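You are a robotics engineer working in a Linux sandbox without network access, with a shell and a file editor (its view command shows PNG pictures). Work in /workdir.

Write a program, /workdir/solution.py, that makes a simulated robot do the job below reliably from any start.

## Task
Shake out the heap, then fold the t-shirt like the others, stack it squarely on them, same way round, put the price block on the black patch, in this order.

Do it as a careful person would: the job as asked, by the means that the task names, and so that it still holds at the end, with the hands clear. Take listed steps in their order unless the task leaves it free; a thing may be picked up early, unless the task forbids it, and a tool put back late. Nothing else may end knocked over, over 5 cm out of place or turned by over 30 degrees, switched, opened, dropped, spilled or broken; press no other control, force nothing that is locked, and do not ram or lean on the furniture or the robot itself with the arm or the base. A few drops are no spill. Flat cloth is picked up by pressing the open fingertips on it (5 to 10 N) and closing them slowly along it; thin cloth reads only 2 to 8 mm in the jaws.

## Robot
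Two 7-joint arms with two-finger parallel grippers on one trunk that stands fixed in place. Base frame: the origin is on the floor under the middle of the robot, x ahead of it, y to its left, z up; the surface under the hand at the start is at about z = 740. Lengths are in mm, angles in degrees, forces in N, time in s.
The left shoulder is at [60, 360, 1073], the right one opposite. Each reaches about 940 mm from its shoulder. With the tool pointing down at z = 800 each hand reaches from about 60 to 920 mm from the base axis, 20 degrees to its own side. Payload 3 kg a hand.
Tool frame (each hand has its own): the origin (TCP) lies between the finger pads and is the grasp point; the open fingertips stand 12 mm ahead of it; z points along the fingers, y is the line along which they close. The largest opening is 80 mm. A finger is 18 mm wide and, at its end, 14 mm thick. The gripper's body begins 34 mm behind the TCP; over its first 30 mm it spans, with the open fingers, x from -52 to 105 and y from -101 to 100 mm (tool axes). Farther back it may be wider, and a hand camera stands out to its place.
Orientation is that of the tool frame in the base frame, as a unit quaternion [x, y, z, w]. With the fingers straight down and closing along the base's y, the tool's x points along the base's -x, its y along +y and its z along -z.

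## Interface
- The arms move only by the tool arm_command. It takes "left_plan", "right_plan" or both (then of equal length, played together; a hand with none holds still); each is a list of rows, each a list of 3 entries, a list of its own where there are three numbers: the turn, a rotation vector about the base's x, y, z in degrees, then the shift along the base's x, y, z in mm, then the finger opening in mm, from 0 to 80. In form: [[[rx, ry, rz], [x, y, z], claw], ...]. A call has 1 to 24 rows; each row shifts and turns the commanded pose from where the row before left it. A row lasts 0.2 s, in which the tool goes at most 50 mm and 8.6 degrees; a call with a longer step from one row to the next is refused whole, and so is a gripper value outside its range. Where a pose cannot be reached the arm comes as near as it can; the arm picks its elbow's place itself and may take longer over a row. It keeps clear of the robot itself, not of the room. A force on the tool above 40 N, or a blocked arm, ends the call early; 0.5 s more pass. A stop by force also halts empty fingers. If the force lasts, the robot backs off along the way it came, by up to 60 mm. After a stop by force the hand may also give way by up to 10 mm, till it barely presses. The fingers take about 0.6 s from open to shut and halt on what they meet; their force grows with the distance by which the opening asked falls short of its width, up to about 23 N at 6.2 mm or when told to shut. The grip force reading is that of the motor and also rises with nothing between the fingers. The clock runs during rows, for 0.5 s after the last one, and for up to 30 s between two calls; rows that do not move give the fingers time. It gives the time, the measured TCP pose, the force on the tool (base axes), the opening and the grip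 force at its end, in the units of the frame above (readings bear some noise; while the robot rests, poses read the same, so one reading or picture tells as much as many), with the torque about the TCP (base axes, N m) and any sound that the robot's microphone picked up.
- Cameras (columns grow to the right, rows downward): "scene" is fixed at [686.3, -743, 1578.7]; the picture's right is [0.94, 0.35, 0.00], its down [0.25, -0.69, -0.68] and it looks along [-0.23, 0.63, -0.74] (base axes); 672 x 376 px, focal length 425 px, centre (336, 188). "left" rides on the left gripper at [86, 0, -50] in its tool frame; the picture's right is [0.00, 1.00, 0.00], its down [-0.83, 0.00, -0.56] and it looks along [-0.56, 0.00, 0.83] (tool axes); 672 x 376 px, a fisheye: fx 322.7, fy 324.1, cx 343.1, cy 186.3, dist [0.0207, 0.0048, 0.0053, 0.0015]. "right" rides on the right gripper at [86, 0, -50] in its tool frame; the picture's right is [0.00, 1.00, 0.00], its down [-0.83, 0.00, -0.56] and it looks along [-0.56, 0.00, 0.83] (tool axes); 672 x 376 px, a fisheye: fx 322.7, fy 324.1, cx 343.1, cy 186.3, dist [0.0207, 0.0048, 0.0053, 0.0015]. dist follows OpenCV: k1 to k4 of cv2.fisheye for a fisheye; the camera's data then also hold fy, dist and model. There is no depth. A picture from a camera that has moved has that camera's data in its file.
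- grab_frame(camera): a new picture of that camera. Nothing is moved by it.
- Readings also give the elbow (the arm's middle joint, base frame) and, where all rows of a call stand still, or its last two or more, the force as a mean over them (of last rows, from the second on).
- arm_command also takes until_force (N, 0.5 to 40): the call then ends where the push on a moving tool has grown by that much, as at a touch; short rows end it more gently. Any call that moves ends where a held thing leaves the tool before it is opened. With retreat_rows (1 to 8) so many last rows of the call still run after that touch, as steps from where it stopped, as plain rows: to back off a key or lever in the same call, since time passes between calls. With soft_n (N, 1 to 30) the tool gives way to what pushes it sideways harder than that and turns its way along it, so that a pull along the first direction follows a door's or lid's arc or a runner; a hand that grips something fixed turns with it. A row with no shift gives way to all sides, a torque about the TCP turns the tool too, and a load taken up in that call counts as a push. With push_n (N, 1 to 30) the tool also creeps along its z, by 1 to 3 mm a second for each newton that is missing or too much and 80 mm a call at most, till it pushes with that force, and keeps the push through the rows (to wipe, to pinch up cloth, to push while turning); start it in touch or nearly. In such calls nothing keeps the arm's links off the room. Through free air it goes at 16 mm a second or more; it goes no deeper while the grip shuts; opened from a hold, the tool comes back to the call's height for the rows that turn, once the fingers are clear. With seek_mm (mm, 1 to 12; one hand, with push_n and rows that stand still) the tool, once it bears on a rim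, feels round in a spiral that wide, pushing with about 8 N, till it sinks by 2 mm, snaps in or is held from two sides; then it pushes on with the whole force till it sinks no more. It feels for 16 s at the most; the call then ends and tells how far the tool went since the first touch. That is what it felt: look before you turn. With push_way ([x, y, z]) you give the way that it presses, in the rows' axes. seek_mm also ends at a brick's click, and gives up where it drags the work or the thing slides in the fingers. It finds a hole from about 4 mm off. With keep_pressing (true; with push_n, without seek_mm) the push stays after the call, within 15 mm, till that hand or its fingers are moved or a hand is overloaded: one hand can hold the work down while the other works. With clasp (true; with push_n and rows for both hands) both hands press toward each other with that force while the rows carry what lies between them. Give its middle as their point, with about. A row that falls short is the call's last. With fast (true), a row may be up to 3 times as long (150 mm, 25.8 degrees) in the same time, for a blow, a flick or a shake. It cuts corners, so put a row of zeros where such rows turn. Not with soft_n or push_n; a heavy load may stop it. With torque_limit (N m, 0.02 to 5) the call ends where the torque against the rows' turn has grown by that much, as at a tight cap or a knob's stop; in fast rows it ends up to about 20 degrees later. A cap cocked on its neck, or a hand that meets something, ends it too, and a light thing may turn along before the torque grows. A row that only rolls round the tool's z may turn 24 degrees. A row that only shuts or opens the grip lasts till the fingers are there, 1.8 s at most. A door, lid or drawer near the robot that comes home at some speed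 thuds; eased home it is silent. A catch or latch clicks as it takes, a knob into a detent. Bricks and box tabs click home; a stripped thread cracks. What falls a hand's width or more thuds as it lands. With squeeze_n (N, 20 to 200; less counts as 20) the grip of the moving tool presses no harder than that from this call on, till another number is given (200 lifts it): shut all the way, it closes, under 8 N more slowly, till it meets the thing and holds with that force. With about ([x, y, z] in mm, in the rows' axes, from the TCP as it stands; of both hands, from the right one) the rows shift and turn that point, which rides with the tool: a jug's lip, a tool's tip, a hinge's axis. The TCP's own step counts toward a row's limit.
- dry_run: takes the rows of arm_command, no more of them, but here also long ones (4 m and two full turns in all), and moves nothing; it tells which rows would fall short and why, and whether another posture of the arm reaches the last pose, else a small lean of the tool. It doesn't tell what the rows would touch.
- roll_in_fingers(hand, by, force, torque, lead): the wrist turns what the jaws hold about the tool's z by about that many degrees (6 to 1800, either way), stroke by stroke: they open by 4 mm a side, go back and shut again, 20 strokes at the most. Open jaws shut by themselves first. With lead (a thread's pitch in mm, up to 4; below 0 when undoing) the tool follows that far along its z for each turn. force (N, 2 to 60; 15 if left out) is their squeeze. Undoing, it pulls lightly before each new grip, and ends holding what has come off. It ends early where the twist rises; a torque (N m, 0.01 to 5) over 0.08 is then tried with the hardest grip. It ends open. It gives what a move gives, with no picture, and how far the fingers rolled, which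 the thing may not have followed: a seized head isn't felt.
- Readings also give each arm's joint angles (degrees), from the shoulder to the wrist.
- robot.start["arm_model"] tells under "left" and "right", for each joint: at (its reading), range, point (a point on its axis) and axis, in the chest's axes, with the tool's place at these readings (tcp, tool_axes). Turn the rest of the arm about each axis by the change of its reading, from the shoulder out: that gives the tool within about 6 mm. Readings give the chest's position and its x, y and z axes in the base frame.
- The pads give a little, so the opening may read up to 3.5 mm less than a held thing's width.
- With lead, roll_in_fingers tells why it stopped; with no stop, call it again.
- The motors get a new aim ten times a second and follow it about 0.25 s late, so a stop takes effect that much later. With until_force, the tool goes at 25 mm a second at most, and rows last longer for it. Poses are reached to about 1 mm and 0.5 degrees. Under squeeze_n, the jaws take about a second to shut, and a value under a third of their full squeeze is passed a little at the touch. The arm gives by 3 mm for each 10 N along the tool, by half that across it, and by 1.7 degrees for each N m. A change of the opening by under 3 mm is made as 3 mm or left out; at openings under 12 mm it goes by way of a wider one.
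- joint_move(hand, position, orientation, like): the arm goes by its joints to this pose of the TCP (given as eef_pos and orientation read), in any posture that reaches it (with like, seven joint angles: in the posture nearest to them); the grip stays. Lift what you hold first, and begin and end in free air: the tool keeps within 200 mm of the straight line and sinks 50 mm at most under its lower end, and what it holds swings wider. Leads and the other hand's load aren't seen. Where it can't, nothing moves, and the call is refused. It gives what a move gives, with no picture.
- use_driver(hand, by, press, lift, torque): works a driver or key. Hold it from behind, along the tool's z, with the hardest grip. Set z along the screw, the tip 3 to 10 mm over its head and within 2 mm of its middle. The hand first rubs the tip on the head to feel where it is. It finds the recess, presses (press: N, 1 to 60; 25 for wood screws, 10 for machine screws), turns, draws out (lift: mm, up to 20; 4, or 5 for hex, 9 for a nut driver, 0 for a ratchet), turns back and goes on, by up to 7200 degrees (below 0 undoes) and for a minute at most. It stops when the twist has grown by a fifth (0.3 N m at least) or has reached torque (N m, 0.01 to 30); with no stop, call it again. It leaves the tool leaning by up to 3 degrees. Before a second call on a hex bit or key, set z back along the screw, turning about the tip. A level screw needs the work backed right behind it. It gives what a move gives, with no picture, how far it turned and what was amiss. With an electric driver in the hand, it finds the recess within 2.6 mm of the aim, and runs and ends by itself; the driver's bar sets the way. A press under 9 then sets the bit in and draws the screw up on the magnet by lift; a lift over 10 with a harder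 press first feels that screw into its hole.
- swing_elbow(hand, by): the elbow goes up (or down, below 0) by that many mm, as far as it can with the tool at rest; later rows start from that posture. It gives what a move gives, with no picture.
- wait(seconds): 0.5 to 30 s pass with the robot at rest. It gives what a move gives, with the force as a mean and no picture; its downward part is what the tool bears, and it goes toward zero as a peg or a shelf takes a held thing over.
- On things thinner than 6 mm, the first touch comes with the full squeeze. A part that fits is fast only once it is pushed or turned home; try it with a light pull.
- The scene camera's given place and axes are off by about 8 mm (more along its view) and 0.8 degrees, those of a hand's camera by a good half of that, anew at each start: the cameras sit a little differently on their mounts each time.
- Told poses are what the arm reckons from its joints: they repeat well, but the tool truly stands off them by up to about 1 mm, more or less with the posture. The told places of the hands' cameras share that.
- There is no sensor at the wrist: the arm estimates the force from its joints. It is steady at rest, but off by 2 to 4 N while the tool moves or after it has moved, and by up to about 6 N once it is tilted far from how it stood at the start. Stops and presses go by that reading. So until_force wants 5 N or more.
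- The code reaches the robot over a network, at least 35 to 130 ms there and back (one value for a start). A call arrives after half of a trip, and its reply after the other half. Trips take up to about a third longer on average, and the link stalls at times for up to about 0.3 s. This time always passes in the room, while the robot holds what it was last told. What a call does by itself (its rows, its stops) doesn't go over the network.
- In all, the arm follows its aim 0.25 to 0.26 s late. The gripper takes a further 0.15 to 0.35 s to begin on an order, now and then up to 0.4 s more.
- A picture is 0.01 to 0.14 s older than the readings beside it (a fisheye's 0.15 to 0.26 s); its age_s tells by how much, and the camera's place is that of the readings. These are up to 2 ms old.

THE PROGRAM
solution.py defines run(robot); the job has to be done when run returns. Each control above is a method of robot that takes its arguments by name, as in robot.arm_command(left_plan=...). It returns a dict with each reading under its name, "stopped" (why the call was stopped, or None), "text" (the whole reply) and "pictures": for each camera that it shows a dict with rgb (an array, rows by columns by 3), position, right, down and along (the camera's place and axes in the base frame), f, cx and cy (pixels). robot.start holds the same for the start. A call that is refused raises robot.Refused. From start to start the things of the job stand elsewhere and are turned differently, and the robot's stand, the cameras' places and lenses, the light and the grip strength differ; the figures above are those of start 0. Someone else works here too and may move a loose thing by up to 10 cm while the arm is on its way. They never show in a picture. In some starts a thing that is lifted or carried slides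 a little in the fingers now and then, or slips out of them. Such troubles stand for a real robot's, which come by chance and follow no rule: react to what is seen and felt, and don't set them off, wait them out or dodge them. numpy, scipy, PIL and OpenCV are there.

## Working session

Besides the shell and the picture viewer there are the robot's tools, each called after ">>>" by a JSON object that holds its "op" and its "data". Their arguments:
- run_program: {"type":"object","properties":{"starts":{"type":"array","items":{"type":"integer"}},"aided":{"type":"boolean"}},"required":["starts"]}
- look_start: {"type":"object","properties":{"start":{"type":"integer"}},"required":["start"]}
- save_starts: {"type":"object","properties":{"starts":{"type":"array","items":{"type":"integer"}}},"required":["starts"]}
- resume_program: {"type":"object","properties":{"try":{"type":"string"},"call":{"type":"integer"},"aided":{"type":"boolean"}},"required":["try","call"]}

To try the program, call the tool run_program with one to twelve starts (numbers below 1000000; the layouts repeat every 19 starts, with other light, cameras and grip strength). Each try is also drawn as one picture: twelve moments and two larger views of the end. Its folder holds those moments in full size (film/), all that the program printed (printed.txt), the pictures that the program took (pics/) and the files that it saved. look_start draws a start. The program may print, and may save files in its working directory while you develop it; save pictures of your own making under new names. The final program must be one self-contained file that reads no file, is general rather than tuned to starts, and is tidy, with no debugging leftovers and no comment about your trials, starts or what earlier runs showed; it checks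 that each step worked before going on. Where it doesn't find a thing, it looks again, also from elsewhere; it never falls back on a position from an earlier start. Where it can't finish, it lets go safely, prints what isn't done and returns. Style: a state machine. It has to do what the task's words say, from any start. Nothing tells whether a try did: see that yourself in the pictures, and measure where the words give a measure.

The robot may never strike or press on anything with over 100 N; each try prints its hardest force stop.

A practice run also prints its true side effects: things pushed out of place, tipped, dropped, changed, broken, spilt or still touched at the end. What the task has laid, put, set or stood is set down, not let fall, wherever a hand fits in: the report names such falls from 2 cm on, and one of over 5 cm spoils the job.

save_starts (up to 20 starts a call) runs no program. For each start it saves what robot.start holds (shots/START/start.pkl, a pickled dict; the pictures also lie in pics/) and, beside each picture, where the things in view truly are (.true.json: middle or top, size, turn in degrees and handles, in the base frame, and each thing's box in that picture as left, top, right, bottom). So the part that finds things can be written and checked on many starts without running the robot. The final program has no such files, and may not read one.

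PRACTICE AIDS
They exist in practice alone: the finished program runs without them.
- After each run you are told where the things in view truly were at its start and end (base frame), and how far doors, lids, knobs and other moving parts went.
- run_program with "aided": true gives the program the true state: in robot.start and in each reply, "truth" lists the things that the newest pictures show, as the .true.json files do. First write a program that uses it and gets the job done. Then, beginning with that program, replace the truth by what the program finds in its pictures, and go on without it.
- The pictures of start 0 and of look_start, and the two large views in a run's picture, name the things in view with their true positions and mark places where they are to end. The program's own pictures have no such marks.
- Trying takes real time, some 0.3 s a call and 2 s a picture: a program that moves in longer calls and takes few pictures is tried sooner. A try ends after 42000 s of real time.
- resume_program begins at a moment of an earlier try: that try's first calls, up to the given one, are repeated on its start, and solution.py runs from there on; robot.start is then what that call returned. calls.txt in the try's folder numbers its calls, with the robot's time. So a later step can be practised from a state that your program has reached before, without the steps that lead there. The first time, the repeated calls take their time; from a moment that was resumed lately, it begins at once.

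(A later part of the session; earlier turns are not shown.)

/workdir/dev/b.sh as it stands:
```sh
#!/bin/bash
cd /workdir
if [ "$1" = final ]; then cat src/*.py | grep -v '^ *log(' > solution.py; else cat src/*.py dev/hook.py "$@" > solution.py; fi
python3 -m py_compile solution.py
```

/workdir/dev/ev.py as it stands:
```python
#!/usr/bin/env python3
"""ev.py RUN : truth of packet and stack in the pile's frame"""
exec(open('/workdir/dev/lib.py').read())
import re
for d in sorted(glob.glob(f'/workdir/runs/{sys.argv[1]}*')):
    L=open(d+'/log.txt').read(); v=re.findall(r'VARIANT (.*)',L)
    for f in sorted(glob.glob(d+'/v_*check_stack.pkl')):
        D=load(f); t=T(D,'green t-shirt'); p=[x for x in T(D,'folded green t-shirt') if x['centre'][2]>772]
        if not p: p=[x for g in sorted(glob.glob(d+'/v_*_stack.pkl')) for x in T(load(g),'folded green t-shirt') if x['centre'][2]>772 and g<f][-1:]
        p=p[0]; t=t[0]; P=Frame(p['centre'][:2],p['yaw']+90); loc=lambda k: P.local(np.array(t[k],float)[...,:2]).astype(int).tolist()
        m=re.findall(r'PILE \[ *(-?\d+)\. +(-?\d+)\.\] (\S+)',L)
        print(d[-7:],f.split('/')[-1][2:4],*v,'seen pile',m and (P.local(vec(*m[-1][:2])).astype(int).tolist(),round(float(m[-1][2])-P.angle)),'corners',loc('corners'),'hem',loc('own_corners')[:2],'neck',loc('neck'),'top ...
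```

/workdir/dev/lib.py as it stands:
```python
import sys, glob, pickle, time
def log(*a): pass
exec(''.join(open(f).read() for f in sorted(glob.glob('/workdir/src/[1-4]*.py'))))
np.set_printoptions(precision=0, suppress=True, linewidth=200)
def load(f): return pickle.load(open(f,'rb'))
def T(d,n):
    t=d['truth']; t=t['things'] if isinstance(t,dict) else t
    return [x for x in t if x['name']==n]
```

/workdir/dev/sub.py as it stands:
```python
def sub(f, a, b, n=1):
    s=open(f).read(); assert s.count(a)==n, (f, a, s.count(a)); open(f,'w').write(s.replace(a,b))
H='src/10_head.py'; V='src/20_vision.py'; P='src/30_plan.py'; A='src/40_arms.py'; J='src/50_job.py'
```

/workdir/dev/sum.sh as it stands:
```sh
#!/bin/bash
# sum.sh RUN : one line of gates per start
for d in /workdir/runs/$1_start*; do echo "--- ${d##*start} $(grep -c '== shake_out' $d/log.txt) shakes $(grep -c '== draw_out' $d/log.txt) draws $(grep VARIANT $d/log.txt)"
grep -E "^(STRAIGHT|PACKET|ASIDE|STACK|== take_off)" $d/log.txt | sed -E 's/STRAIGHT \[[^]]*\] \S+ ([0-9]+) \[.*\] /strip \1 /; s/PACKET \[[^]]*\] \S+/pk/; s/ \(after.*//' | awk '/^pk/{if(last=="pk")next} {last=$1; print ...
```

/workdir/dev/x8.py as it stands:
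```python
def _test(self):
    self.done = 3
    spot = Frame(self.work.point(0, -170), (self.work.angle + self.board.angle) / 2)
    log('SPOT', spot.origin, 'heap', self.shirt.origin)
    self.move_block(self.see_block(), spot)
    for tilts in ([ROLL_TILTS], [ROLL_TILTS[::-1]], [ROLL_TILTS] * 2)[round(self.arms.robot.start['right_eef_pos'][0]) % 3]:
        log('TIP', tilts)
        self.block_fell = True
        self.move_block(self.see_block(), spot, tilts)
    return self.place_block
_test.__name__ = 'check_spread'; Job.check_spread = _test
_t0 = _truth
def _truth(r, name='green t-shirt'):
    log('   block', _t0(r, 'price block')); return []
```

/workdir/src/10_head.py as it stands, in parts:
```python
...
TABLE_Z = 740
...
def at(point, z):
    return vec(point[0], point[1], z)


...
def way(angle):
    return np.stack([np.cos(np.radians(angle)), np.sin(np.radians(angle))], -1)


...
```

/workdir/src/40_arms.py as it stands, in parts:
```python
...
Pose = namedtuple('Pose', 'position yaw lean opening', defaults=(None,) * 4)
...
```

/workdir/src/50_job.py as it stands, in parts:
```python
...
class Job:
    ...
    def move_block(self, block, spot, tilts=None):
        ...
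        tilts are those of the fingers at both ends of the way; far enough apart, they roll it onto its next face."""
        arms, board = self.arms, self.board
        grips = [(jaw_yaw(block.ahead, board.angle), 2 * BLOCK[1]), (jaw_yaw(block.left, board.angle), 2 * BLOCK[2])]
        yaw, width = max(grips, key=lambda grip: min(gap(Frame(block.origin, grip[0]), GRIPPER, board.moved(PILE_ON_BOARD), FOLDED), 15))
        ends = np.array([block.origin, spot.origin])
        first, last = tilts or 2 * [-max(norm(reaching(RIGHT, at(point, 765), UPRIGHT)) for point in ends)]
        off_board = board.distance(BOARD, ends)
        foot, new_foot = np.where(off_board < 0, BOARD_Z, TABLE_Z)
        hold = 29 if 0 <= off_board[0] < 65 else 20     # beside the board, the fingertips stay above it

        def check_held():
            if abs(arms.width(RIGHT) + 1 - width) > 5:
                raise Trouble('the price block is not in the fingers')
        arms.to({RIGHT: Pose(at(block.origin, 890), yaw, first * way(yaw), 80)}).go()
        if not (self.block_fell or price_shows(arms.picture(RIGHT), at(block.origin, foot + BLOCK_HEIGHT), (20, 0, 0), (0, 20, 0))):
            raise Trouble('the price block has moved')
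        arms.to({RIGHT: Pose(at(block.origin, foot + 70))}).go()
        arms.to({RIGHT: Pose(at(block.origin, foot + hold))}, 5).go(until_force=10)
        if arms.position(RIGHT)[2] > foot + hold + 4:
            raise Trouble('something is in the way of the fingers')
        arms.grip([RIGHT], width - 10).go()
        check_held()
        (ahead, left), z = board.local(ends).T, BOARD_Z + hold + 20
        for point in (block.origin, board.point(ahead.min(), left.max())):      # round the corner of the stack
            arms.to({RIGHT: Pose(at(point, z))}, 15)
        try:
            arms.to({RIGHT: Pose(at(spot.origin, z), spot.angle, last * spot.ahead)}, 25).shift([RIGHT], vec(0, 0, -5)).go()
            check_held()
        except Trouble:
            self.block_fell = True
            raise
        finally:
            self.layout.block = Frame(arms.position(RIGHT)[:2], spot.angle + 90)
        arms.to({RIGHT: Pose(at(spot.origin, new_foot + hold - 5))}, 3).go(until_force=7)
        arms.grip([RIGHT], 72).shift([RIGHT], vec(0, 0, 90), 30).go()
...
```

```bash
cd /workdir; for s in 139 149 136 151; do echo "=== $s"; grep -E "^(TIP|FACES|TROUBLE|==|   block)" runs/051_start$s/log.txt | sed -E "s/.*'centre': (\[[^]]*\]).*'yaw': (\S+) 'tilt': (\S+).*/   \1 \2 \3/" | uniq | cut -c1-120; done; grep -B12 "TROUBLE" runs/051_start149/log.txt | cut -c1-200
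```

```text
=== 139
== survey (after call 0)
   [303.0, -232.0, 755.0] -89.0, 0,
   [303.0, -236.0, 755.0] -90.0, 0,
   [395.0, -232.0, 755.0] -86.0, 0,
TIP (-36, 18)
   [546.0, -190.0, 755.0] -3.0, 0,
TIP (-36, 18)
   [537.0, -189.0, 755.0] 87.0, 90,
== place_block (after call 103)
== right_block (after call 103)
   [541.0, -189.0, 755.0] 87.0, 180,
FACES False True
== right_block (after call 123)
   [558.0, -191.0, 755.0] 87.0, 90,
FACES True True
== place_block (after call 129)
   [558.0, -191.0, 755.0] 87.0, 90,
== check_block (after call 149)
   [338.0, -417.0, 769.0] 84.0, 90,
=== 149
== survey (after call 0)
   [294.0, -484.0, 755.0] -96.0, 0,
TIP (18, -36)
   [622.0, -307.0, 755.0] -82.0, 0,
== place_block (after call 49)
== right_block (after call 49)
   [634.0, -305.0, 755.0] -83.0, 90,
FACES True False
== right_block (after call 69)
   [616.0, -306.0, 755.0] -82.0, 0,
FACES True True
== place_block (after call 75)
   [616.0, -306.0, 755.0] -82.0, 0,
TROUBLE the price block is not in the fingers
== place_block (after call 93)
   [658.0, -337.0, 755.0] -75.0, 0,
== check_block (after call 113)
   [344.0, -669.0, 769.0] -90.0, 0,
=== 136
== survey (after call 0)
   [616.0, -195.0, 755.0] -60.0, 0,
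TIP (-36, 18)
   [502.0, 62.0, 755.0] -78.0, 0,
TIP (-36, 18)
   [498.0, 61.0, 755.0] -78.0, 90,
== place_block (after call 65)
== right_block (after call 65)
   block []
FACES False False
TROUBLE stopped in row 13 (right hand): the held thing left the tool; the commanded pose is now the measured one
== right_block (after call 88)
   [522.0, 80.0, 755.0] -75.0, 180,
FACES False False
== right_block (after call 108)
   [496.0, 60.0, 755.0] -79.0, 90,
FACES True False
== right_block (after call 128)
   [497.0, 61.0, 755.0] -78.0, 0,
FACES True True
== place_block (after call 134)
   [497.0, 61.0, 755.0] -78.0, 0,
== check_block (after call 154)
   [840.0, -304.0, 769.0] -36.0, 0,
=== 151
== survey (after call 0)
   [629.0, -55.0, 755.0] -34.0, 0,
TIP (-36, 18)
   [441.0, 172.0, 755.0] -84.0, 0,
TIP (-36, 18)
   [435.0, 172.0, 755.0] -84.0, 90,
== place_block (after call 65)
== right_block (after call 65)
   block []
FACES False False
== right_block (after call 85)
   [436.0, 173.0, 755.0] -85.0, 90,
FACES True False
== right_block (after call 105)
   [437.0, 173.0, 755.0] -84.0, 0,
FACES True True
== place_block (after call 112)
   [437.0, 173.0, 755.0] -84.0, 0,
== check_block (after call 132)
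   [765.0, -168.0, 769.0] -48.0, 0,
#75 pic 12_right_block right
FACES True True
== place_block (after call 75)
#77 [102s 80] place_block/see_block/search/look |l [610,360,940] Fz0.8 w80.0 q[13,10,-13,126,4,43,-3] Ey347 |r [651,-301,937] Fz-0.6 w80.0 q[-2,33,10,89,-5,85,3] Ey-356
   block [{'name': 'price block', 'centre': [616.0, -306.0, 755.0], 'size': [50.0, 30.0, 30.0], 'yaw': -82.0, 'tilt': 0, 'foot_top_z': [740.0, 770.0]}]
#78 pic 13_place_block right
#80 [105s 81] place_block/move_block |r [618,-301,889] Fz-2.0 w80.0 q[-5,18,11,125,-5,38,1] Ey-359
   block [{'name': 'price block', 'centre': [616.0, -306.0, 755.0], 'size': [50.0, 30.0, 30.0], 'yaw': -82.0, 'tilt': 0, 'foot_top_z': [740.0, 770.0]}]
#81 pic 14_place_block right
#83 [106s 82] place_block/move_block |r [618,-302,810] Fz-2.4 w80.0 q[-3,28,8,124,-8,29,3] Ey-360
#85 [108s 85] place_block/move_block |r [617,-301,759] Fz-2.8 w80.0 q[-2,35,7,122,-10,24,4] Ey-358
#87 [109s 86] place_block/move_block |r [617,-301,759] Fz-2.7 w40.0 q[-2,35,7,122,-10,24,4] Ey-358
TROUBLE the price block is not in the fingers
```

```bash
cd /workdir; cat > /tmp/e.py <<'EOF'
exec(open('dev/sub.py').read())
sub(J, '''        hold = 29 if 0 <= off_board[0] < 65 else 20     # beside the board, the fingertips stay above it
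''', '''        hold = 29 if 0 <= off_board[0] < 65 else 20     # beside the board, the fingertips stay above it
        new_yaw = spot.angle + (yaw - grips[0][0] if new_foot == TABLE_Z else 0)
''')
sub(J, "Pose(at(spot.origin, z), spot.angle, last * spot.ahead)", "Pose(at(spot.origin, z), new_yaw, last * way(new_yaw))")
EOF
python3 /tmp/e.py; echo > /tmp/stop.py; dev/b.sh /tmp/stop.py dev/full.py; python3 /tmp/t.py 2>&1 | tail -5; cat /tmp/t.py | head -30
```

```text
  File "<string>", line 1368, in stack
  File "<string>", line 937, in see_skew
  File "<string>", line 190, in __init__
  File "<string>", line 177, in project
KeyError: 'dist'
exec(open('/workdir/dev/mock.py').read())
import re
def seq(job,robot,R,state,first=0):
    fs=sorted(glob.glob(f'/workdir/runs/{R}/v_[0-9]*_{state}.pkl')); fs=[f for f in fs if re.search(rf'v_\d+_{state}',f)][first:]; it=iter(fs)
    def g(camera):
        D=load(next(it,fs[-1])); job.arms.mount_errors={h:D['mount'] for h in HANDS}; return {'pictures':{camera:D['pic']}}
    robot.grab_frame=g
def step(s):
    print(s.__name__); n=s(); print('  ->',n and n.__name__); return n
R='048_start120'
job,robot=job_at(R,'check_sides',-1); seq(job,robot,R,'check_sides',-1); job.foldings=1; s=step(job.check_sides); s=step(s); step(s)
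job,robot=job_at(R,'stack',0); seq(job,robot,R,'stack'); step(job.stack); seq(job,robot,R,'check_stack'); s=step(job.check_stack); step(s)
job,robot=job_at(R,'place_block'); seq(job,robot,R,'place_block'); robot.held=49; step(job.place_block); seq(job,robot,R,'check_block'); step(job.check_block)
for i in range(4):
    job,robot=job_at(R,'check_spread',i); seq(job,robot,R,'check_spread',i); step(job.check_spread)
```

```bash
cd /workdir; sed -i "s/if re.search(rf'v_\\\\d+_{state}',f)\]/if re.search(rf'v_\\\\d+_{state}',f) and 'dist' in load(f)['pic']]/" /tmp/t.py; python3 /tmp/t.py 2>&1 | grep -v "^ *$" | tail -30 | cut -c1-150; cp /tmp/t.py dev/t.py
```

```text
      go ('l', [609, 397, 940], 8) ('r', [335, -217, 936], 8)
      go ('r', [305, -233, 890], 5)
      go ('r', [305, -233, 810], 2)
      go ('r', [305, -233, 760], 10)
      go ('r', [305, -233, 760], 1)
      go ('r', [344, -416, 789], 13)
      go ('r', [344, -416, 769], 7)
      go ('r', [344, -416, 859], 4)
  -> check_block
check_block
      go ('l', [609, 397, 940], 4) ('r', [377, -423, 936], 4)
    BLOCK [-6. -0.] 89
      go ('l', [609, 397, 940], 4) ('r', [530, -439, 956], 4)
  -> None
check_spread
      go ('l', [648, 216, 1160], 6) ('r', [607, -419, 940], 6)
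    SPREAD [791. 192.] -60 0.225 None cuffs None print 1580 margin -149
  -> draw_out
check_spread
      go ('l', [609, 397, 940], 10) ('r', [545, -6, 1138], 10)
    SPREAD [548.  -9.] 90 0.719 (array([688.,  12.]), 6, 277) cuffs (array([470., 184.]), array([ 416., -232.])) print 0 margin 4
  -> shake_out
check_spread
      go ('l', [609, 397, 940], 10) ('r', [553, -5, 1138], 10)
    SPREAD [548.  -7.] 90 0.712 (array([683.,  14.]), 6, 276) cuffs (array([468., 185.]), array([ 414., -231.])) print 0 margin 3
  -> shake_out
check_spread
      go ('l', [609, 397, 940], 10) ('r', [545, -6, 1138], 10)
    SPREAD [551.  -8.] 0 0.954 (array([734.,  -6.]), 3, 272) cuffs (array([510., 176.]), array([ 742., -142.])) print 0 margin 51
  -> fold_corner
```

>>> {"op": "run_program", "data": {"starts": [152,153,154,155,156,157,158,159,160,161,162,163], "aided": true}}

```text
start 152: the program ran to its end; ended at 320 s after 248 calls; force stops 0; side effects: none; picture: runs/052_start152/film.png
truly, at the start (base frame, mm): green t-shirt middle [748.0, 158.0, 775.0], its own corners (two of the hem, then the upper outer ends) [[649.0, 172.0, 742.0], [728.0, 127.0, 741.0], [791.0, 66.0, 741.0], [750.0, 262.0, 741.0]], the middle of its top edge [853.0, 161.0, 748.0], 23% lying open; price block middle [343.0, -235.0, 755.0], turned -92.0 degrees; black patch top [413.0, -412.0, 754.0], turned -90.0 degrees; folded green t-shirt middle [578.0, -417.0, 782.0], turned -89.0 degrees; folded green t-shirt middle [584.0, -411.0, 762.0], turned -92.0 degrees; pine display board middle [533.0, -413.0, 747.0], turned -90.0 degrees
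truly, at the end (base frame, mm): green t-shirt middle [577.0, -414.0, 805.0], its own corners (two of the hem, then the upper outer ends) [[663.0, -362.0, 799.0], [652.0, -453.0, 800.0], [617.0, -416.0, 800.0], [602.0, -417.0, 808.0]], the middle of its top edge [675.0, -413.0, 794.0], 31% lying open; price block middle [413.0, -413.0, 769.0], turned -90.0 degrees; black patch top [418.0, -412.0, 754.0], turned -90.0 degrees; folded green t-shirt middle [583.0, -415.0, 782.0], turned -88.0 degrees; folded green t-shirt middle [589.0, -409.0, 762.0], turned -91.0 degrees; pine display board middle [538.0, -411.0, 747.0], turned -90.0 degrees
Done

start 153: the program ran to its end; ended at 377 s after 291 calls; force stops 0; side effects: none; picture: runs/052_start153/film.png
truly, at the start (base frame, mm): green t-shirt middle [677.0, 442.0, 775.0], its own corners (two of the hem, then the upper outer ends) [[641.0, 349.0, 742.0], [703.0, 416.0, 741.0], [776.0, 464.0, 741.0], [577.0, 467.0, 741.0]], the middle of its top edge [698.0, 545.0, 748.0], 23% lying open; price block middle [630.0, -193.0, 755.0], turned -63.0 degrees; black patch top [780.0, -320.0, 754.0], turned -46.0 degrees; folded green t-shirt middle [901.0, -207.0, 782.0], turned -44.0 degrees; pine display board middle [866.0, -236.0, 747.0], turned -46.0 degrees; folded green t-shirt middle [902.0, -199.0, 762.0], turned -47.0 degrees
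truly, at the end (base frame, mm): green t-shirt middle [894.0, -199.0, 805.0], its own corners (two of the hem, then the upper outer ends) [[907.0, -96.0, 799.0], [993.0, -182.0, 800.0], [907.0, -204.0, 805.0], [882.0, -161.0, 807.0]], the middle of its top edge [959.0, -123.0, 794.0], 30% lying open; price block middle [781.0, -316.0, 769.0], turned -46.0 degrees; black patch top [783.0, -314.0, 754.0], turned -44.0 degrees; pine display board middle [866.0, -227.0, 747.0], turned -44.0 degrees; folded green t-shirt middle [900.0, -197.0, 782.0], turned -42.0 degrees; folded green t-shirt middle [901.0, -189.0, 762.0], turned -45.0 degrees
Done

start 154: the program ran to its end; ended at 802 s after 578 calls; force stops 0; side effects: none; picture: runs/052_start154/film.png
truly, at the start (base frame, mm): green t-shirt middle [664.0, 80.0, 775.0], its own corners (two of the hem, then the upper outer ends) [[580.0, 27.0, 742.0], [669.0, 44.0, 741.0], [756.0, 38.0, 741.0], [599.0, 161.0, 741.0]], the middle of its top edge [743.0, 150.0, 748.0], 23% lying open; price block middle [315.0, -329.0, 755.0], turned -98.0 degrees; black patch top [337.0, -526.0, 754.0], turned -98.0 degrees; folded green t-shirt middle [499.0, -553.0, 782.0], turned -97.0 degrees; folded green t-shirt middle [504.0, -549.0, 762.0], turned -99.0 degrees; pine display board middle [455.0, -543.0, 747.0], turned -98.0 degrees
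truly, at the end (base frame, mm): green t-shirt middle [505.0, -546.0, 805.0], its own corners (two of the hem, then the upper outer ends) [[592.0, -505.0, 805.0], [569.0, -597.0, 801.0], [557.0, -611.0, 808.0], [536.0, -538.0, 798.0]], the middle of its top edge [611.0, -544.0, 792.0], 30% lying open; price block middle [345.0, -525.0, 769.0], turned -95.0 degrees; black patch top [346.0, -527.0, 754.0], turned -96.0 degrees; folded green t-shirt middle [509.0, -548.0, 782.0], turned -95.0 degrees; folded green t-shirt middle [515.0, -543.0, 762.0], turned -97.0 degrees; pine display board middle [465.0, -539.0, 747.0], turned -96.0 degrees
Done

start 155: the program ran to its end; ended at 334 s after 275 calls; force stops 0; side effects: none; picture: runs/052_start155/film.png
truly, at the start (base frame, mm): green t-shirt middle [660.0, 389.0, 775.0], its own corners (two of the hem, then the upper outer ends) [[617.0, 299.0, 742.0], [683.0, 362.0, 741.0], [760.0, 403.0, 741.0], [562.0, 423.0, 741.0]], the middle of its top edge [689.0, 490.0, 748.0], 23% lying open; price block middle [616.0, -195.0, 755.0], turned -60.0 degrees; black patch top [835.0, -304.0, 754.0], turned -35.0 degrees
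truly, at the end (base frame, mm): green t-shirt middle [929.0, -173.0, 804.0], its own corners (two of the hem, then the upper outer ends) [[930.0, -67.0, 799.0], [1027.0, -144.0, 803.0], [979.0, -169.0, 814.0], [955.0, -152.0, 803.0]], the middle of its top edge [987.0, -91.0, 794.0], 32% lying open; price block middle [833.0, -297.0, 769.0], turned -36.0 degrees; black patch top [834.0, -298.0, 754.0], turned -36.0 degrees; pine display board middle [905.0, -201.0, 747.0], turned -36.0 degrees; folded green t-shirt middle [935.0, -167.0, 782.0], turned -35.0 degrees; folded green t-shirt middle [931.0, -157.0, 762.0], turned -38.0 degrees
Done

start 156: the program ran to its end; ended at 367 s after 293 calls; force stops 0; side effects: none; picture: runs/052_start156/film.png
truly, at the start (base frame, mm): green t-shirt middle [679.0, 406.0, 775.0], its own corners (two of the hem, then the upper outer ends) [[628.0, 319.0, 742.0], [700.0, 376.0, 741.0], [780.0, 411.0, 741.0], [583.0, 447.0, 741.0]], the middle of its top edge [716.0, 504.0, 748.0], 22% lying open; price block middle [648.0, -203.0, 755.0], turned -49.0 degrees; black patch top [805.0, -335.0, 754.0], turned -39.0 degrees
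truly, at the end (base frame, mm): green t-shirt middle [910.0, -198.0, 804.0], its own corners (two of the hem, then the upper outer ends) [[928.0, -107.0, 800.0], [1009.0, -174.0, 799.0], [945.0, -184.0, 799.0], [909.0, -179.0, 800.0]], the middle of its top edge [960.0, -112.0, 794.0], 31% lying open; price block middle [804.0, -328.0, 769.0], turned -38.0 degrees; black patch top [808.0, -325.0, 754.0], turned -38.0 degrees; pine display board middle [882.0, -230.0, 747.0], turned -38.0 degrees; folded green t-shirt middle [913.0, -198.0, 782.0], turned -37.0 degrees; folded green t-shirt middle [910.0, -188.0, 762.0], turned -39.0 degrees
Done

start 157: the program ran to its end; ended at 411 s after 338 calls; force stops 0; side effects: none; picture: runs/052_start157/film.png
truly, at the start (base frame, mm): green t-shirt middle [683.0, 422.0, 775.0], its own corners (two of the hem, then the upper outer ends) [[608.0, 356.0, 742.0], [693.0, 387.0, 741.0], [781.0, 395.0, 741.0], [605.0, 491.0, 741.0]], the middle of its top edge [749.0, 503.0, 748.0], 22% lying open; price block middle [653.0, -217.0, 755.0], turned -40.0 degrees; black patch top [831.0, -316.0, 754.0], turned -41.0 degrees; pine display board middle [910.0, -225.0, 747.0], turned -41.0 degrees; folded green t-shirt middle [942.0, -193.0, 782.0], turned -39.0 degrees; folded green t-shirt middle [940.0, -184.0, 762.0], turned -42.0 degrees
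truly, at the end (base frame, mm): green t-shirt middle [939.0, -189.0, 806.0], its own corners (two of the hem, then the upper outer ends) [[956.0, -90.0, 797.0], [1027.0, -161.0, 803.0], [982.0, -214.0, 802.0], [914.0, -157.0, 802.0]], the middle of its top edge [1000.0, -110.0, 794.0], 30% lying open; price block middle [830.0, -311.0, 769.0], turned -39.0 degrees; black patch top [835.0, -310.0, 754.0], turned -39.0 degrees; pine display board middle [910.0, -217.0, 747.0], turned -39.0 degrees; folded green t-shirt middle [941.0, -184.0, 782.0], turned -37.0 degrees; folded green t-shirt middle [938.0, -174.0, 762.0], turned -40.0 degrees
Done

start 158: the program ran to its end; ended at 322 s after 235 calls; force stops 0; side effects: none; picture: runs/052_start158/film.png
truly, at the start (base frame, mm): green t-shirt middle [795.0, 183.0, 775.0], its own corners (two of the hem, then the upper outer ends) [[695.0, 177.0, 742.0], [782.0, 149.0, 741.0], [856.0, 102.0, 741.0], [776.0, 285.0, 741.0]], the middle of its top edge [897.0, 207.0, 748.0], 22% lying open; price block middle [303.0, -232.0, 755.0], turned -89.0 degrees; black patch top [341.0, -415.0, 754.0], turned -96.0 degrees; folded green t-shirt middle [505.0, -435.0, 782.0], turned -95.0 degrees; folded green t-shirt middle [511.0, -431.0, 762.0], turned -97.0 degrees; pine display board middle [461.0, -427.0, 747.0], turned -96.0 degrees
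truly, at the end (base frame, mm): green t-shirt middle [511.0, -442.0, 806.0], its own corners (two of the hem, then the upper outer ends) [[600.0, -393.0, 801.0], [579.0, -473.0, 800.0], [523.0, -495.0, 816.0], [513.0, -443.0, 807.0]], the middle of its top edge [615.0, -446.0, 792.0], 29% lying open; price block middle [347.0, -418.0, 769.0], turned -96.0 degrees; black patch top [351.0, -417.0, 754.0], turned -95.0 degrees; folded green t-shirt middle [514.0, -436.0, 782.0], turned -94.0 degrees; folded green t-shirt middle [520.0, -432.0, 762.0], turned -97.0 degrees; pine display board middle [470.0, -428.0, 747.0], turned -95.0 degrees
Done

start 159: the program ran to its end; ended at 341 s after 237 calls; force stops 0; side effects: none; picture: runs/052_start159/film.png
truly, at the start (base frame, mm): green t-shirt middle [718.0, 173.0, 775.0], its own corners (two of the hem, then the upper outer ends) [[619.0, 163.0, 742.0], [707.0, 139.0, 741.0], [782.0, 95.0, 741.0], [695.0, 275.0, 741.0]], the middle of its top edge [819.0, 202.0, 748.0], 23% lying open; price block middle [366.0, -252.0, 755.0], turned -103.0 degrees; black patch top [405.0, -427.0, 754.0], turned -96.0 degrees; folded green t-shirt middle [569.0, -448.0, 782.0], turned -95.0 degrees; folded green t-shirt middle [574.0, -444.0, 762.0], turned -97.0 degrees; pine display board middle [524.0, -440.0, 747.0], turned -96.0 degrees
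truly, at the end (base frame, mm): green t-shirt middle [570.0, -448.0, 804.0], its own corners (two of the hem, then the upper outer ends) [[655.0, -406.0, 798.0], [652.0, -498.0, 801.0], [596.0, -464.0, 797.0], [588.0, -405.0, 801.0]], the middle of its top edge [669.0, -468.0, 794.0], 31% lying open; price block middle [404.0, -427.0, 769.0], turned -96.0 degrees; black patch top [408.0, -428.0, 754.0], turned -96.0 degrees; folded green t-shirt middle [572.0, -448.0, 782.0], turned -95.0 degrees; folded green t-shirt middle [577.0, -444.0, 762.0], turned -97.0 degrees; pine display board middle [528.0, -440.0, 747.0], turned -96.0 degrees
Done

start 160: the program ran to its end; ended at 329 s after 275 calls; force stops 0; side effects: none; picture: runs/052_start160/film.png
truly, at the start (base frame, mm): green t-shirt middle [678.0, 419.0, 775.0], its own corners (two of the hem, then the upper outer ends) [[634.0, 330.0, 742.0], [701.0, 391.0, 741.0], [779.0, 432.0, 741.0], [580.0, 454.0, 741.0]], the middle of its top edge [708.0, 520.0, 748.0], 23% lying open; price block middle [631.0, -215.0, 755.0], turned -20.0 degrees; black patch top [800.0, -281.0, 754.0], turned -54.0 degrees
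truly, at the end (base frame, mm): green t-shirt middle [936.0, -180.0, 806.0], its own corners (two of the hem, then the upper outer ends) [[966.0, -84.0, 800.0], [1016.0, -169.0, 801.0], [953.0, -184.0, 800.0], [929.0, -122.0, 801.0]], the middle of its top edge [1015.0, -117.0, 793.0], 30% lying open; price block middle [794.0, -273.0, 769.0], turned -54.0 degrees; black patch top [800.0, -270.0, 754.0], turned -55.0 degrees; pine display board middle [898.0, -201.0, 747.0], turned -55.0 degrees; folded green t-shirt middle [937.0, -178.0, 782.0], turned -53.0 degrees; folded green t-shirt middle [938.0, -172.0, 762.0], turned -56.0 degrees
Done

start 161: the program ran to its end; ended at 1174 s after 865 calls; force stops 0; side effects: none; picture: runs/052_start161/film.png
truly, at the start (base frame, mm): green t-shirt middle [602.0, 368.0, 775.0], its own corners (two of the hem, then the upper outer ends) [[552.0, 282.0, 742.0], [623.0, 339.0, 741.0], [703.0, 374.0, 741.0], [506.0, 409.0, 741.0]], the middle of its top edge [638.0, 467.0, 748.0], 23% lying open; price block middle [621.0, -187.0, 755.0], turned -49.0 degrees; black patch top [825.0, -307.0, 754.0], turned -43.0 degrees; folded green t-shirt middle [940.0, -189.0, 782.0], turned -42.0 degrees; pine display board middle [907.0, -219.0, 747.0], turned -43.0 degrees; folded green t-shirt middle [941.0, -181.0, 762.0], turned -44.0 degrees
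truly, at the end (base frame, mm): green t-shirt middle [928.0, -179.0, 804.0], its own corners (two of the hem, then the upper outer ends) [[936.0, -77.0, 799.0], [1022.0, -167.0, 798.0], [949.0, -140.0, 798.0], [905.0, -92.0, 806.0]], the middle of its top edge [998.0, -100.0, 793.0], 32% lying open; price block middle [815.0, -296.0, 769.0], turned -41.0 degrees; black patch top [816.0, -294.0, 754.0], turned -41.0 degrees; pine display board middle [894.0, -203.0, 747.0], turned -41.0 degrees; folded green t-shirt middle [927.0, -171.0, 782.0], turned -40.0 degrees; folded green t-shirt middle [926.0, -162.0, 762.0], turned -42.0 degrees
Done

start 162: the program ran to its end; ended at 372 s after 290 calls; force stops 0; side effects: none; picture: runs/052_start162/film.png
truly, at the start (base frame, mm): green t-shirt middle [646.0, 500.0, 775.0], its own corners (two of the hem, then the upper outer ends) [[610.0, 407.0, 742.0], [672.0, 474.0, 741.0], [745.0, 522.0, 741.0], [545.0, 526.0, 741.0]], the middle of its top edge [667.0, 603.0, 748.0], 22% lying open; price block middle [633.0, -149.0, 755.0], turned -56.0 degrees; black patch top [810.0, -255.0, 754.0], turned -41.0 degrees; pine display board middle [889.0, -165.0, 747.0], turned -41.0 degrees; folded green t-shirt middle [921.0, -133.0, 782.0], turned -40.0 degrees; folded green t-shirt middle [920.0, -124.0, 762.0], turned -42.0 degrees
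truly, at the end (base frame, mm): green t-shirt middle [916.0, -131.0, 807.0], its own corners (two of the hem, then the upper outer ends) [[933.0, -39.0, 798.0], [986.0, -91.0, 802.0], [963.0, -140.0, 816.0], [938.0, -140.0, 819.0]], the middle of its top edge [970.0, -45.0, 794.0], 28% lying open; price block middle [811.0, -250.0, 769.0], turned -39.0 degrees; black patch top [813.0, -249.0, 754.0], turned -40.0 degrees; pine display board middle [890.0, -157.0, 747.0], turned -40.0 degrees; folded green t-shirt middle [921.0, -125.0, 782.0], turned -39.0 degrees; desk lamp middle [736.0, -722.0, 1088.0], turned -135.0 degrees; folded green t-shirt middle [919.0, -115.0, 762.0], turned -41.0 degrees
Done

start 163: the program ran to its end; ended at 322 s after 235 calls; force stops 0; side effects: none; picture: runs/052_start163/film.png
truly, at the start (base frame, mm): green t-shirt middle [747.0, 156.0, 775.0], its own corners (two of the hem, then the upper outer ends) [[647.0, 149.0, 742.0], [734.0, 122.0, 741.0], [808.0, 75.0, 741.0], [728.0, 258.0, 741.0]], the middle of its top edge [849.0, 179.0, 748.0], 22% lying open; price block middle [296.0, -247.0, 755.0], turned -76.0 degrees; black patch top [383.0, -473.0, 754.0], turned -84.0 degrees; folded green t-shirt middle [548.0, -461.0, 782.0], turned -83.0 degrees; folded green t-shirt middle [553.0, -452.0, 762.0], turned -86.0 degrees; pine display board middle [503.0, -461.0, 747.0], turned -84.0 degrees
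truly, at the end (base frame, mm): green t-shirt middle [546.0, -458.0, 805.0], its own corners (two of the hem, then the upper outer ends) [[629.0, -389.0, 800.0], [627.0, -516.0, 801.0], [571.0, -452.0, 798.0], [551.0, -429.0, 807.0]], the middle of its top edge [646.0, -452.0, 794.0], 31% lying open; price block middle [386.0, -472.0, 769.0], turned -84.0 degrees; black patch top [390.0, -472.0, 754.0], turned -84.0 degrees; folded green t-shirt middle [554.0, -460.0, 782.0], turned -83.0 degrees; folded green t-shirt middle [559.0, -451.0, 762.0], turned -86.0 degrees; pine display board middle [509.0, -460.0, 747.0], turned -84.0 degrees
Done
```

```bash
cd /workdir; sed -i 's/ASIDE/SKEW/' dev/sum.sh; dev/sum.sh 052; dev/ev.py 052; dev/st.py /tmp/st.png 052
```

```text
--- 152 1 shakes 1 draws 
strip 184 190 collar 9 hem 146 | pk 189 185 fill 0.9 neck [-81. -5.] | SKEW [89.7, -92.0] | STACK [-99. -96.] [ 99. 100.] print 3784 [-57. -0.] neck [82. 1.]
--- 153 1 shakes 1 draws 
strip 173 197 collar 5 hem 147 | pk 189 179 fill 0.91 neck [-80. 5.] | SKEW [85.9, -85.3] | STACK [-99. -92.] [ 95. 100.] print 4408 [-54. 10.] neck [83. 8.]
--- 154 7 shakes 3 draws 
strip 164 183 collar 4 hem 138 | pk 186 164 fill 0.93 neck [-80. 5.] | SKEW [79.9, -74.2] | STACK [-94. -80.] [93. 92.] print 3684 [-49. 11.] neck [82. 18.] | == take_off
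strip 169 181 collar 1 hem 157 | pk 182 186 fill 0.87 neck [-79. 5.] | SKEW [74.2, -78.1] | STACK [-94. -92.] [97. 95.] print 3624 [-49. 7.] neck [84. 14.]
--- 155 1 shakes 1 draws 
strip 183 190 collar 5 hem 161 | pk 187 189 fill 0.9 neck [-81. -1.] | SKEW [88.5, -83.1] | STACK [-100. -90.] [ 92. 103.] print 3980 [-54. 8.] neck [79. -1.]
--- 156 1 shakes 1 draws 
strip 183 186 collar 0 hem 147 | pk 188 184 fill 0.91 neck [-83. 0.] | SKEW [93.1, -89.4] | STACK [-99. -97.] [ 94. 102.] print 3924 [-49. 11.] neck [80. 6.]
--- 157 4 shakes 1 draws 
strip 176 200 collar 1 hem 155 | pk 194 178 fill 0.92 neck [-85. 5.] | SKEW [90.0, -87.3] | STACK [-104. -95.] [98. 95.] print 3844 [-55. 5.] neck [82. 2.]
--- 158 1 shakes 1 draws 
strip 176 188 collar 4 hem 152 | pk 189 178 fill 0.92 neck [-82. -1.] | SKEW [82.0, -76.0] | STACK [-94. -91.] [100. 90.] print 3916 [-49. -5.] neck [87. -5.]
--- 159 1 shakes 1 draws 
strip 170 188 collar 2 hem 157 | pk 184 175 fill 0.92 neck [-81. -2.] | SKEW [77.9, -87.6] | STACK [-90. -98.] [104. 92.] print 3592 [-50. -0.] neck [ 88. -13.]
--- 160 1 shakes 1 draws 
strip 174 201 collar 2 hem 141 | pk 191 175 fill 0.92 neck [-82. -1.] | SKEW [80.6, -86.5] | STACK [-99. -89.] [103. 98.] print 4320 [-48. 5.] neck [84. 3.]
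--- 161 11 shakes 5 draws 
strip 172 187 collar 3 hem 143 | pk 190 178 fill 0.89 neck [-79. 7.] | SKEW [83.3, -76.7] | STACK [-99. -91.] [93. 97.] print 3840 [-49. 13.] neck [78. 20.] | == take_off
strip 160 185 collar 5 hem 147
strip 181 189 collar 4 hem 156 | pk 190 183 fill 0.91 neck [-81. 10.] | SKEW [84.1, -87.9] | STACK [ -98. -107.] [97. 90.] print 3716 [-48. -2.] neck [85. 2.]
--- 162 1 shakes 1 draws 
strip 169 193 collar 1 hem 149 | pk 185 171 fill 0.91 neck [-81. 1.] | SKEW [83.5, -67.4] | STACK [-97. -85.] [95. 93.] print 3900 [-44. 9.] neck [79. 7.]
--- 163 1 shakes 1 draws 
strip 181 191 collar 0 hem 152 | pk 184 182 fill 0.94 neck [-83. -0.] | SKEW [80.0, -78.0] | STACK [-100. -100.] [97. 96.] print 3976 [-58. 4.] neck [83. -3.]bash: dev/ev.py: Permission denied
bash: dev/st.py: Permission denied
```

View /tmp/st.png

```text
The path /tmp/st.png does not exist. Please provide a valid path.
```

```bash
cd /workdir; chmod +x dev/*.py; cat dev/ev.py; python3 dev/ev.py 052; python3 dev/st.py /tmp/st.png 052
```

```text
#!/usr/bin/env python3
"""ev.py RUN : truth of packet and stack in the pile's frame"""
exec(open('/workdir/dev/lib.py').read())
import re
for d in sorted(glob.glob(f'/workdir/runs/{sys.argv[1]}*')):
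    L=open(d+'/log.txt').read(); v=re.findall(r'VARIANT (.*)',L)
    for f in sorted(glob.glob(d+'/v_*check_stack.pkl')):
        D=load(f); t=T(D,'green t-shirt'); p=[x for x in T(D,'folded green t-shirt') if x['centre'][2]>772]
        if not p: p=[x for g in sorted(glob.glob(d+'/v_*_stack.pkl')) for x in T(load(g),'folded green t-shirt') if x['centre'][2]>772 and g<f][-1:]
        p=p[0]; t=t[0]; P=Frame(p['centre'][:2],p['yaw']+90); loc=lambda k: P.local(np.array(t[k],float)[...,:2]).astype(int).tolist()
        m=re.findall(r'PILE \[ *(-?\d+)\. +(-?\d+)\.\] (\S+)',L)
        print(d[-7:],f.split('/')[-1][2:4],*v,'seen pile',m and (P.local(vec(*m[-1][:2])).astype(int).tolist(),round(float(m[-1][2])-P.angle)),'corners',loc('corners'),'hem',loc('own_corners')[:2],'neck',loc('neck'),'top',int(t['top_z']),'mid',loc('centre'))
tart152 43 seen pile ([0, -1], -1) corners [[-88, 87], [-94, -77], [85, -95], [71, 103]] hem [[80, 50], [68, -39]] neck [92, 0] top 823 mid [-5, 1]
tart153 45 seen pile ([0, 0], 0) corners [[-91, -82], [87, -85], [86, 91], [-87, 85]] hem [[80, 63], [73, -58]] neck [94, 6] top 826 mid [-4, 4]
tart154 45 seen pile ([-21, -22], 7) corners [[-88, 76], [-85, -80], [88, -81], [92, 95]] hem [[79, 36], [64, -38]] neck [99, 11] top 827 mid [-1, 4]
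tart154 93 seen pile ([0, 0], 1) corners [[-90, 87], [-85, -95], [98, -73], [86, 95]] hem [[79, 49], [63, -45]] neck [100, 12] top 827 mid [-3, 0]
tart155 44 seen pile ([-1, -1], 0) corners [[-92, -91], [88, -81], [75, 105], [-90, 90]] hem [[79, 62], [72, -61]] neck [92, 1] top 823 mid [-6, 1]
tart156 45 seen pile ([0, 0], 0) corners [[-86, -80], [89, -90], [76, 108], [-88, 86]] hem [[81, 41], [75, -62]] neck [95, 13] top 821 mid [-2, 1]
tart157 50 seen pile ([2, -2], 0) corners [[-93, -85], [82, -94], [95, 83], [-88, 79]] hem [[85, 45], [71, -53]] neck [94, 0] top 823 mid [-4, -1]
tart158 41 seen pile ([1, -2], 1) corners [[-84, 78], [-84, -93], [98, -86], [85, 90]] hem [[82, 48], [67, -32]] neck [99, -3] top 827 mid [-2, -5]
tart159 42 seen pile ([0, 0], 1) corners [[-91, 76], [-79, -89], [90, -95], [91, 84]] hem [[79, 49], [85, -42]] neck [99, -11] top 825 mid [0, 0]
tart160 44 seen pile ([0, -2], 1) corners [[-89, -82], [100, -78], [86, 88], [-89, 81]] hem [[78, 59], [68, -40]] neck [97, 2] top 825 mid [-2, 0]
tart161 12 seen pile ([-1, -2], 1) corners [[-92, -89], [77, -112], [98, 76], [-82, 86]] hem [[78, 52], [64, -70]] neck [100, -8] top 825 mid [-5, -6]
tart161 46 seen pile ([-18, -4], 0) corners [[-89, -83], [88, -75], [77, 101], [-85, 84]] hem [[82, 46], [60, -60]] neck [92, 17] top 826 mid [-6, 1]
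tart162 44 seen pile ([-2, -1], 2) corners [[-87, -81], [96, -71], [81, 88], [-90, 78]] hem [[73, 44], [67, -28]] neck [92, 12] top 828 mid [-8, 0]
tart163 41 seen pile ([0, 0], 1) corners [[-86, 91], [-96, -85], [86, -87], [81, 91]] hem [[81, 61], [66, -64]] neck [91, -3] top 824 mid [-7, 1]
```

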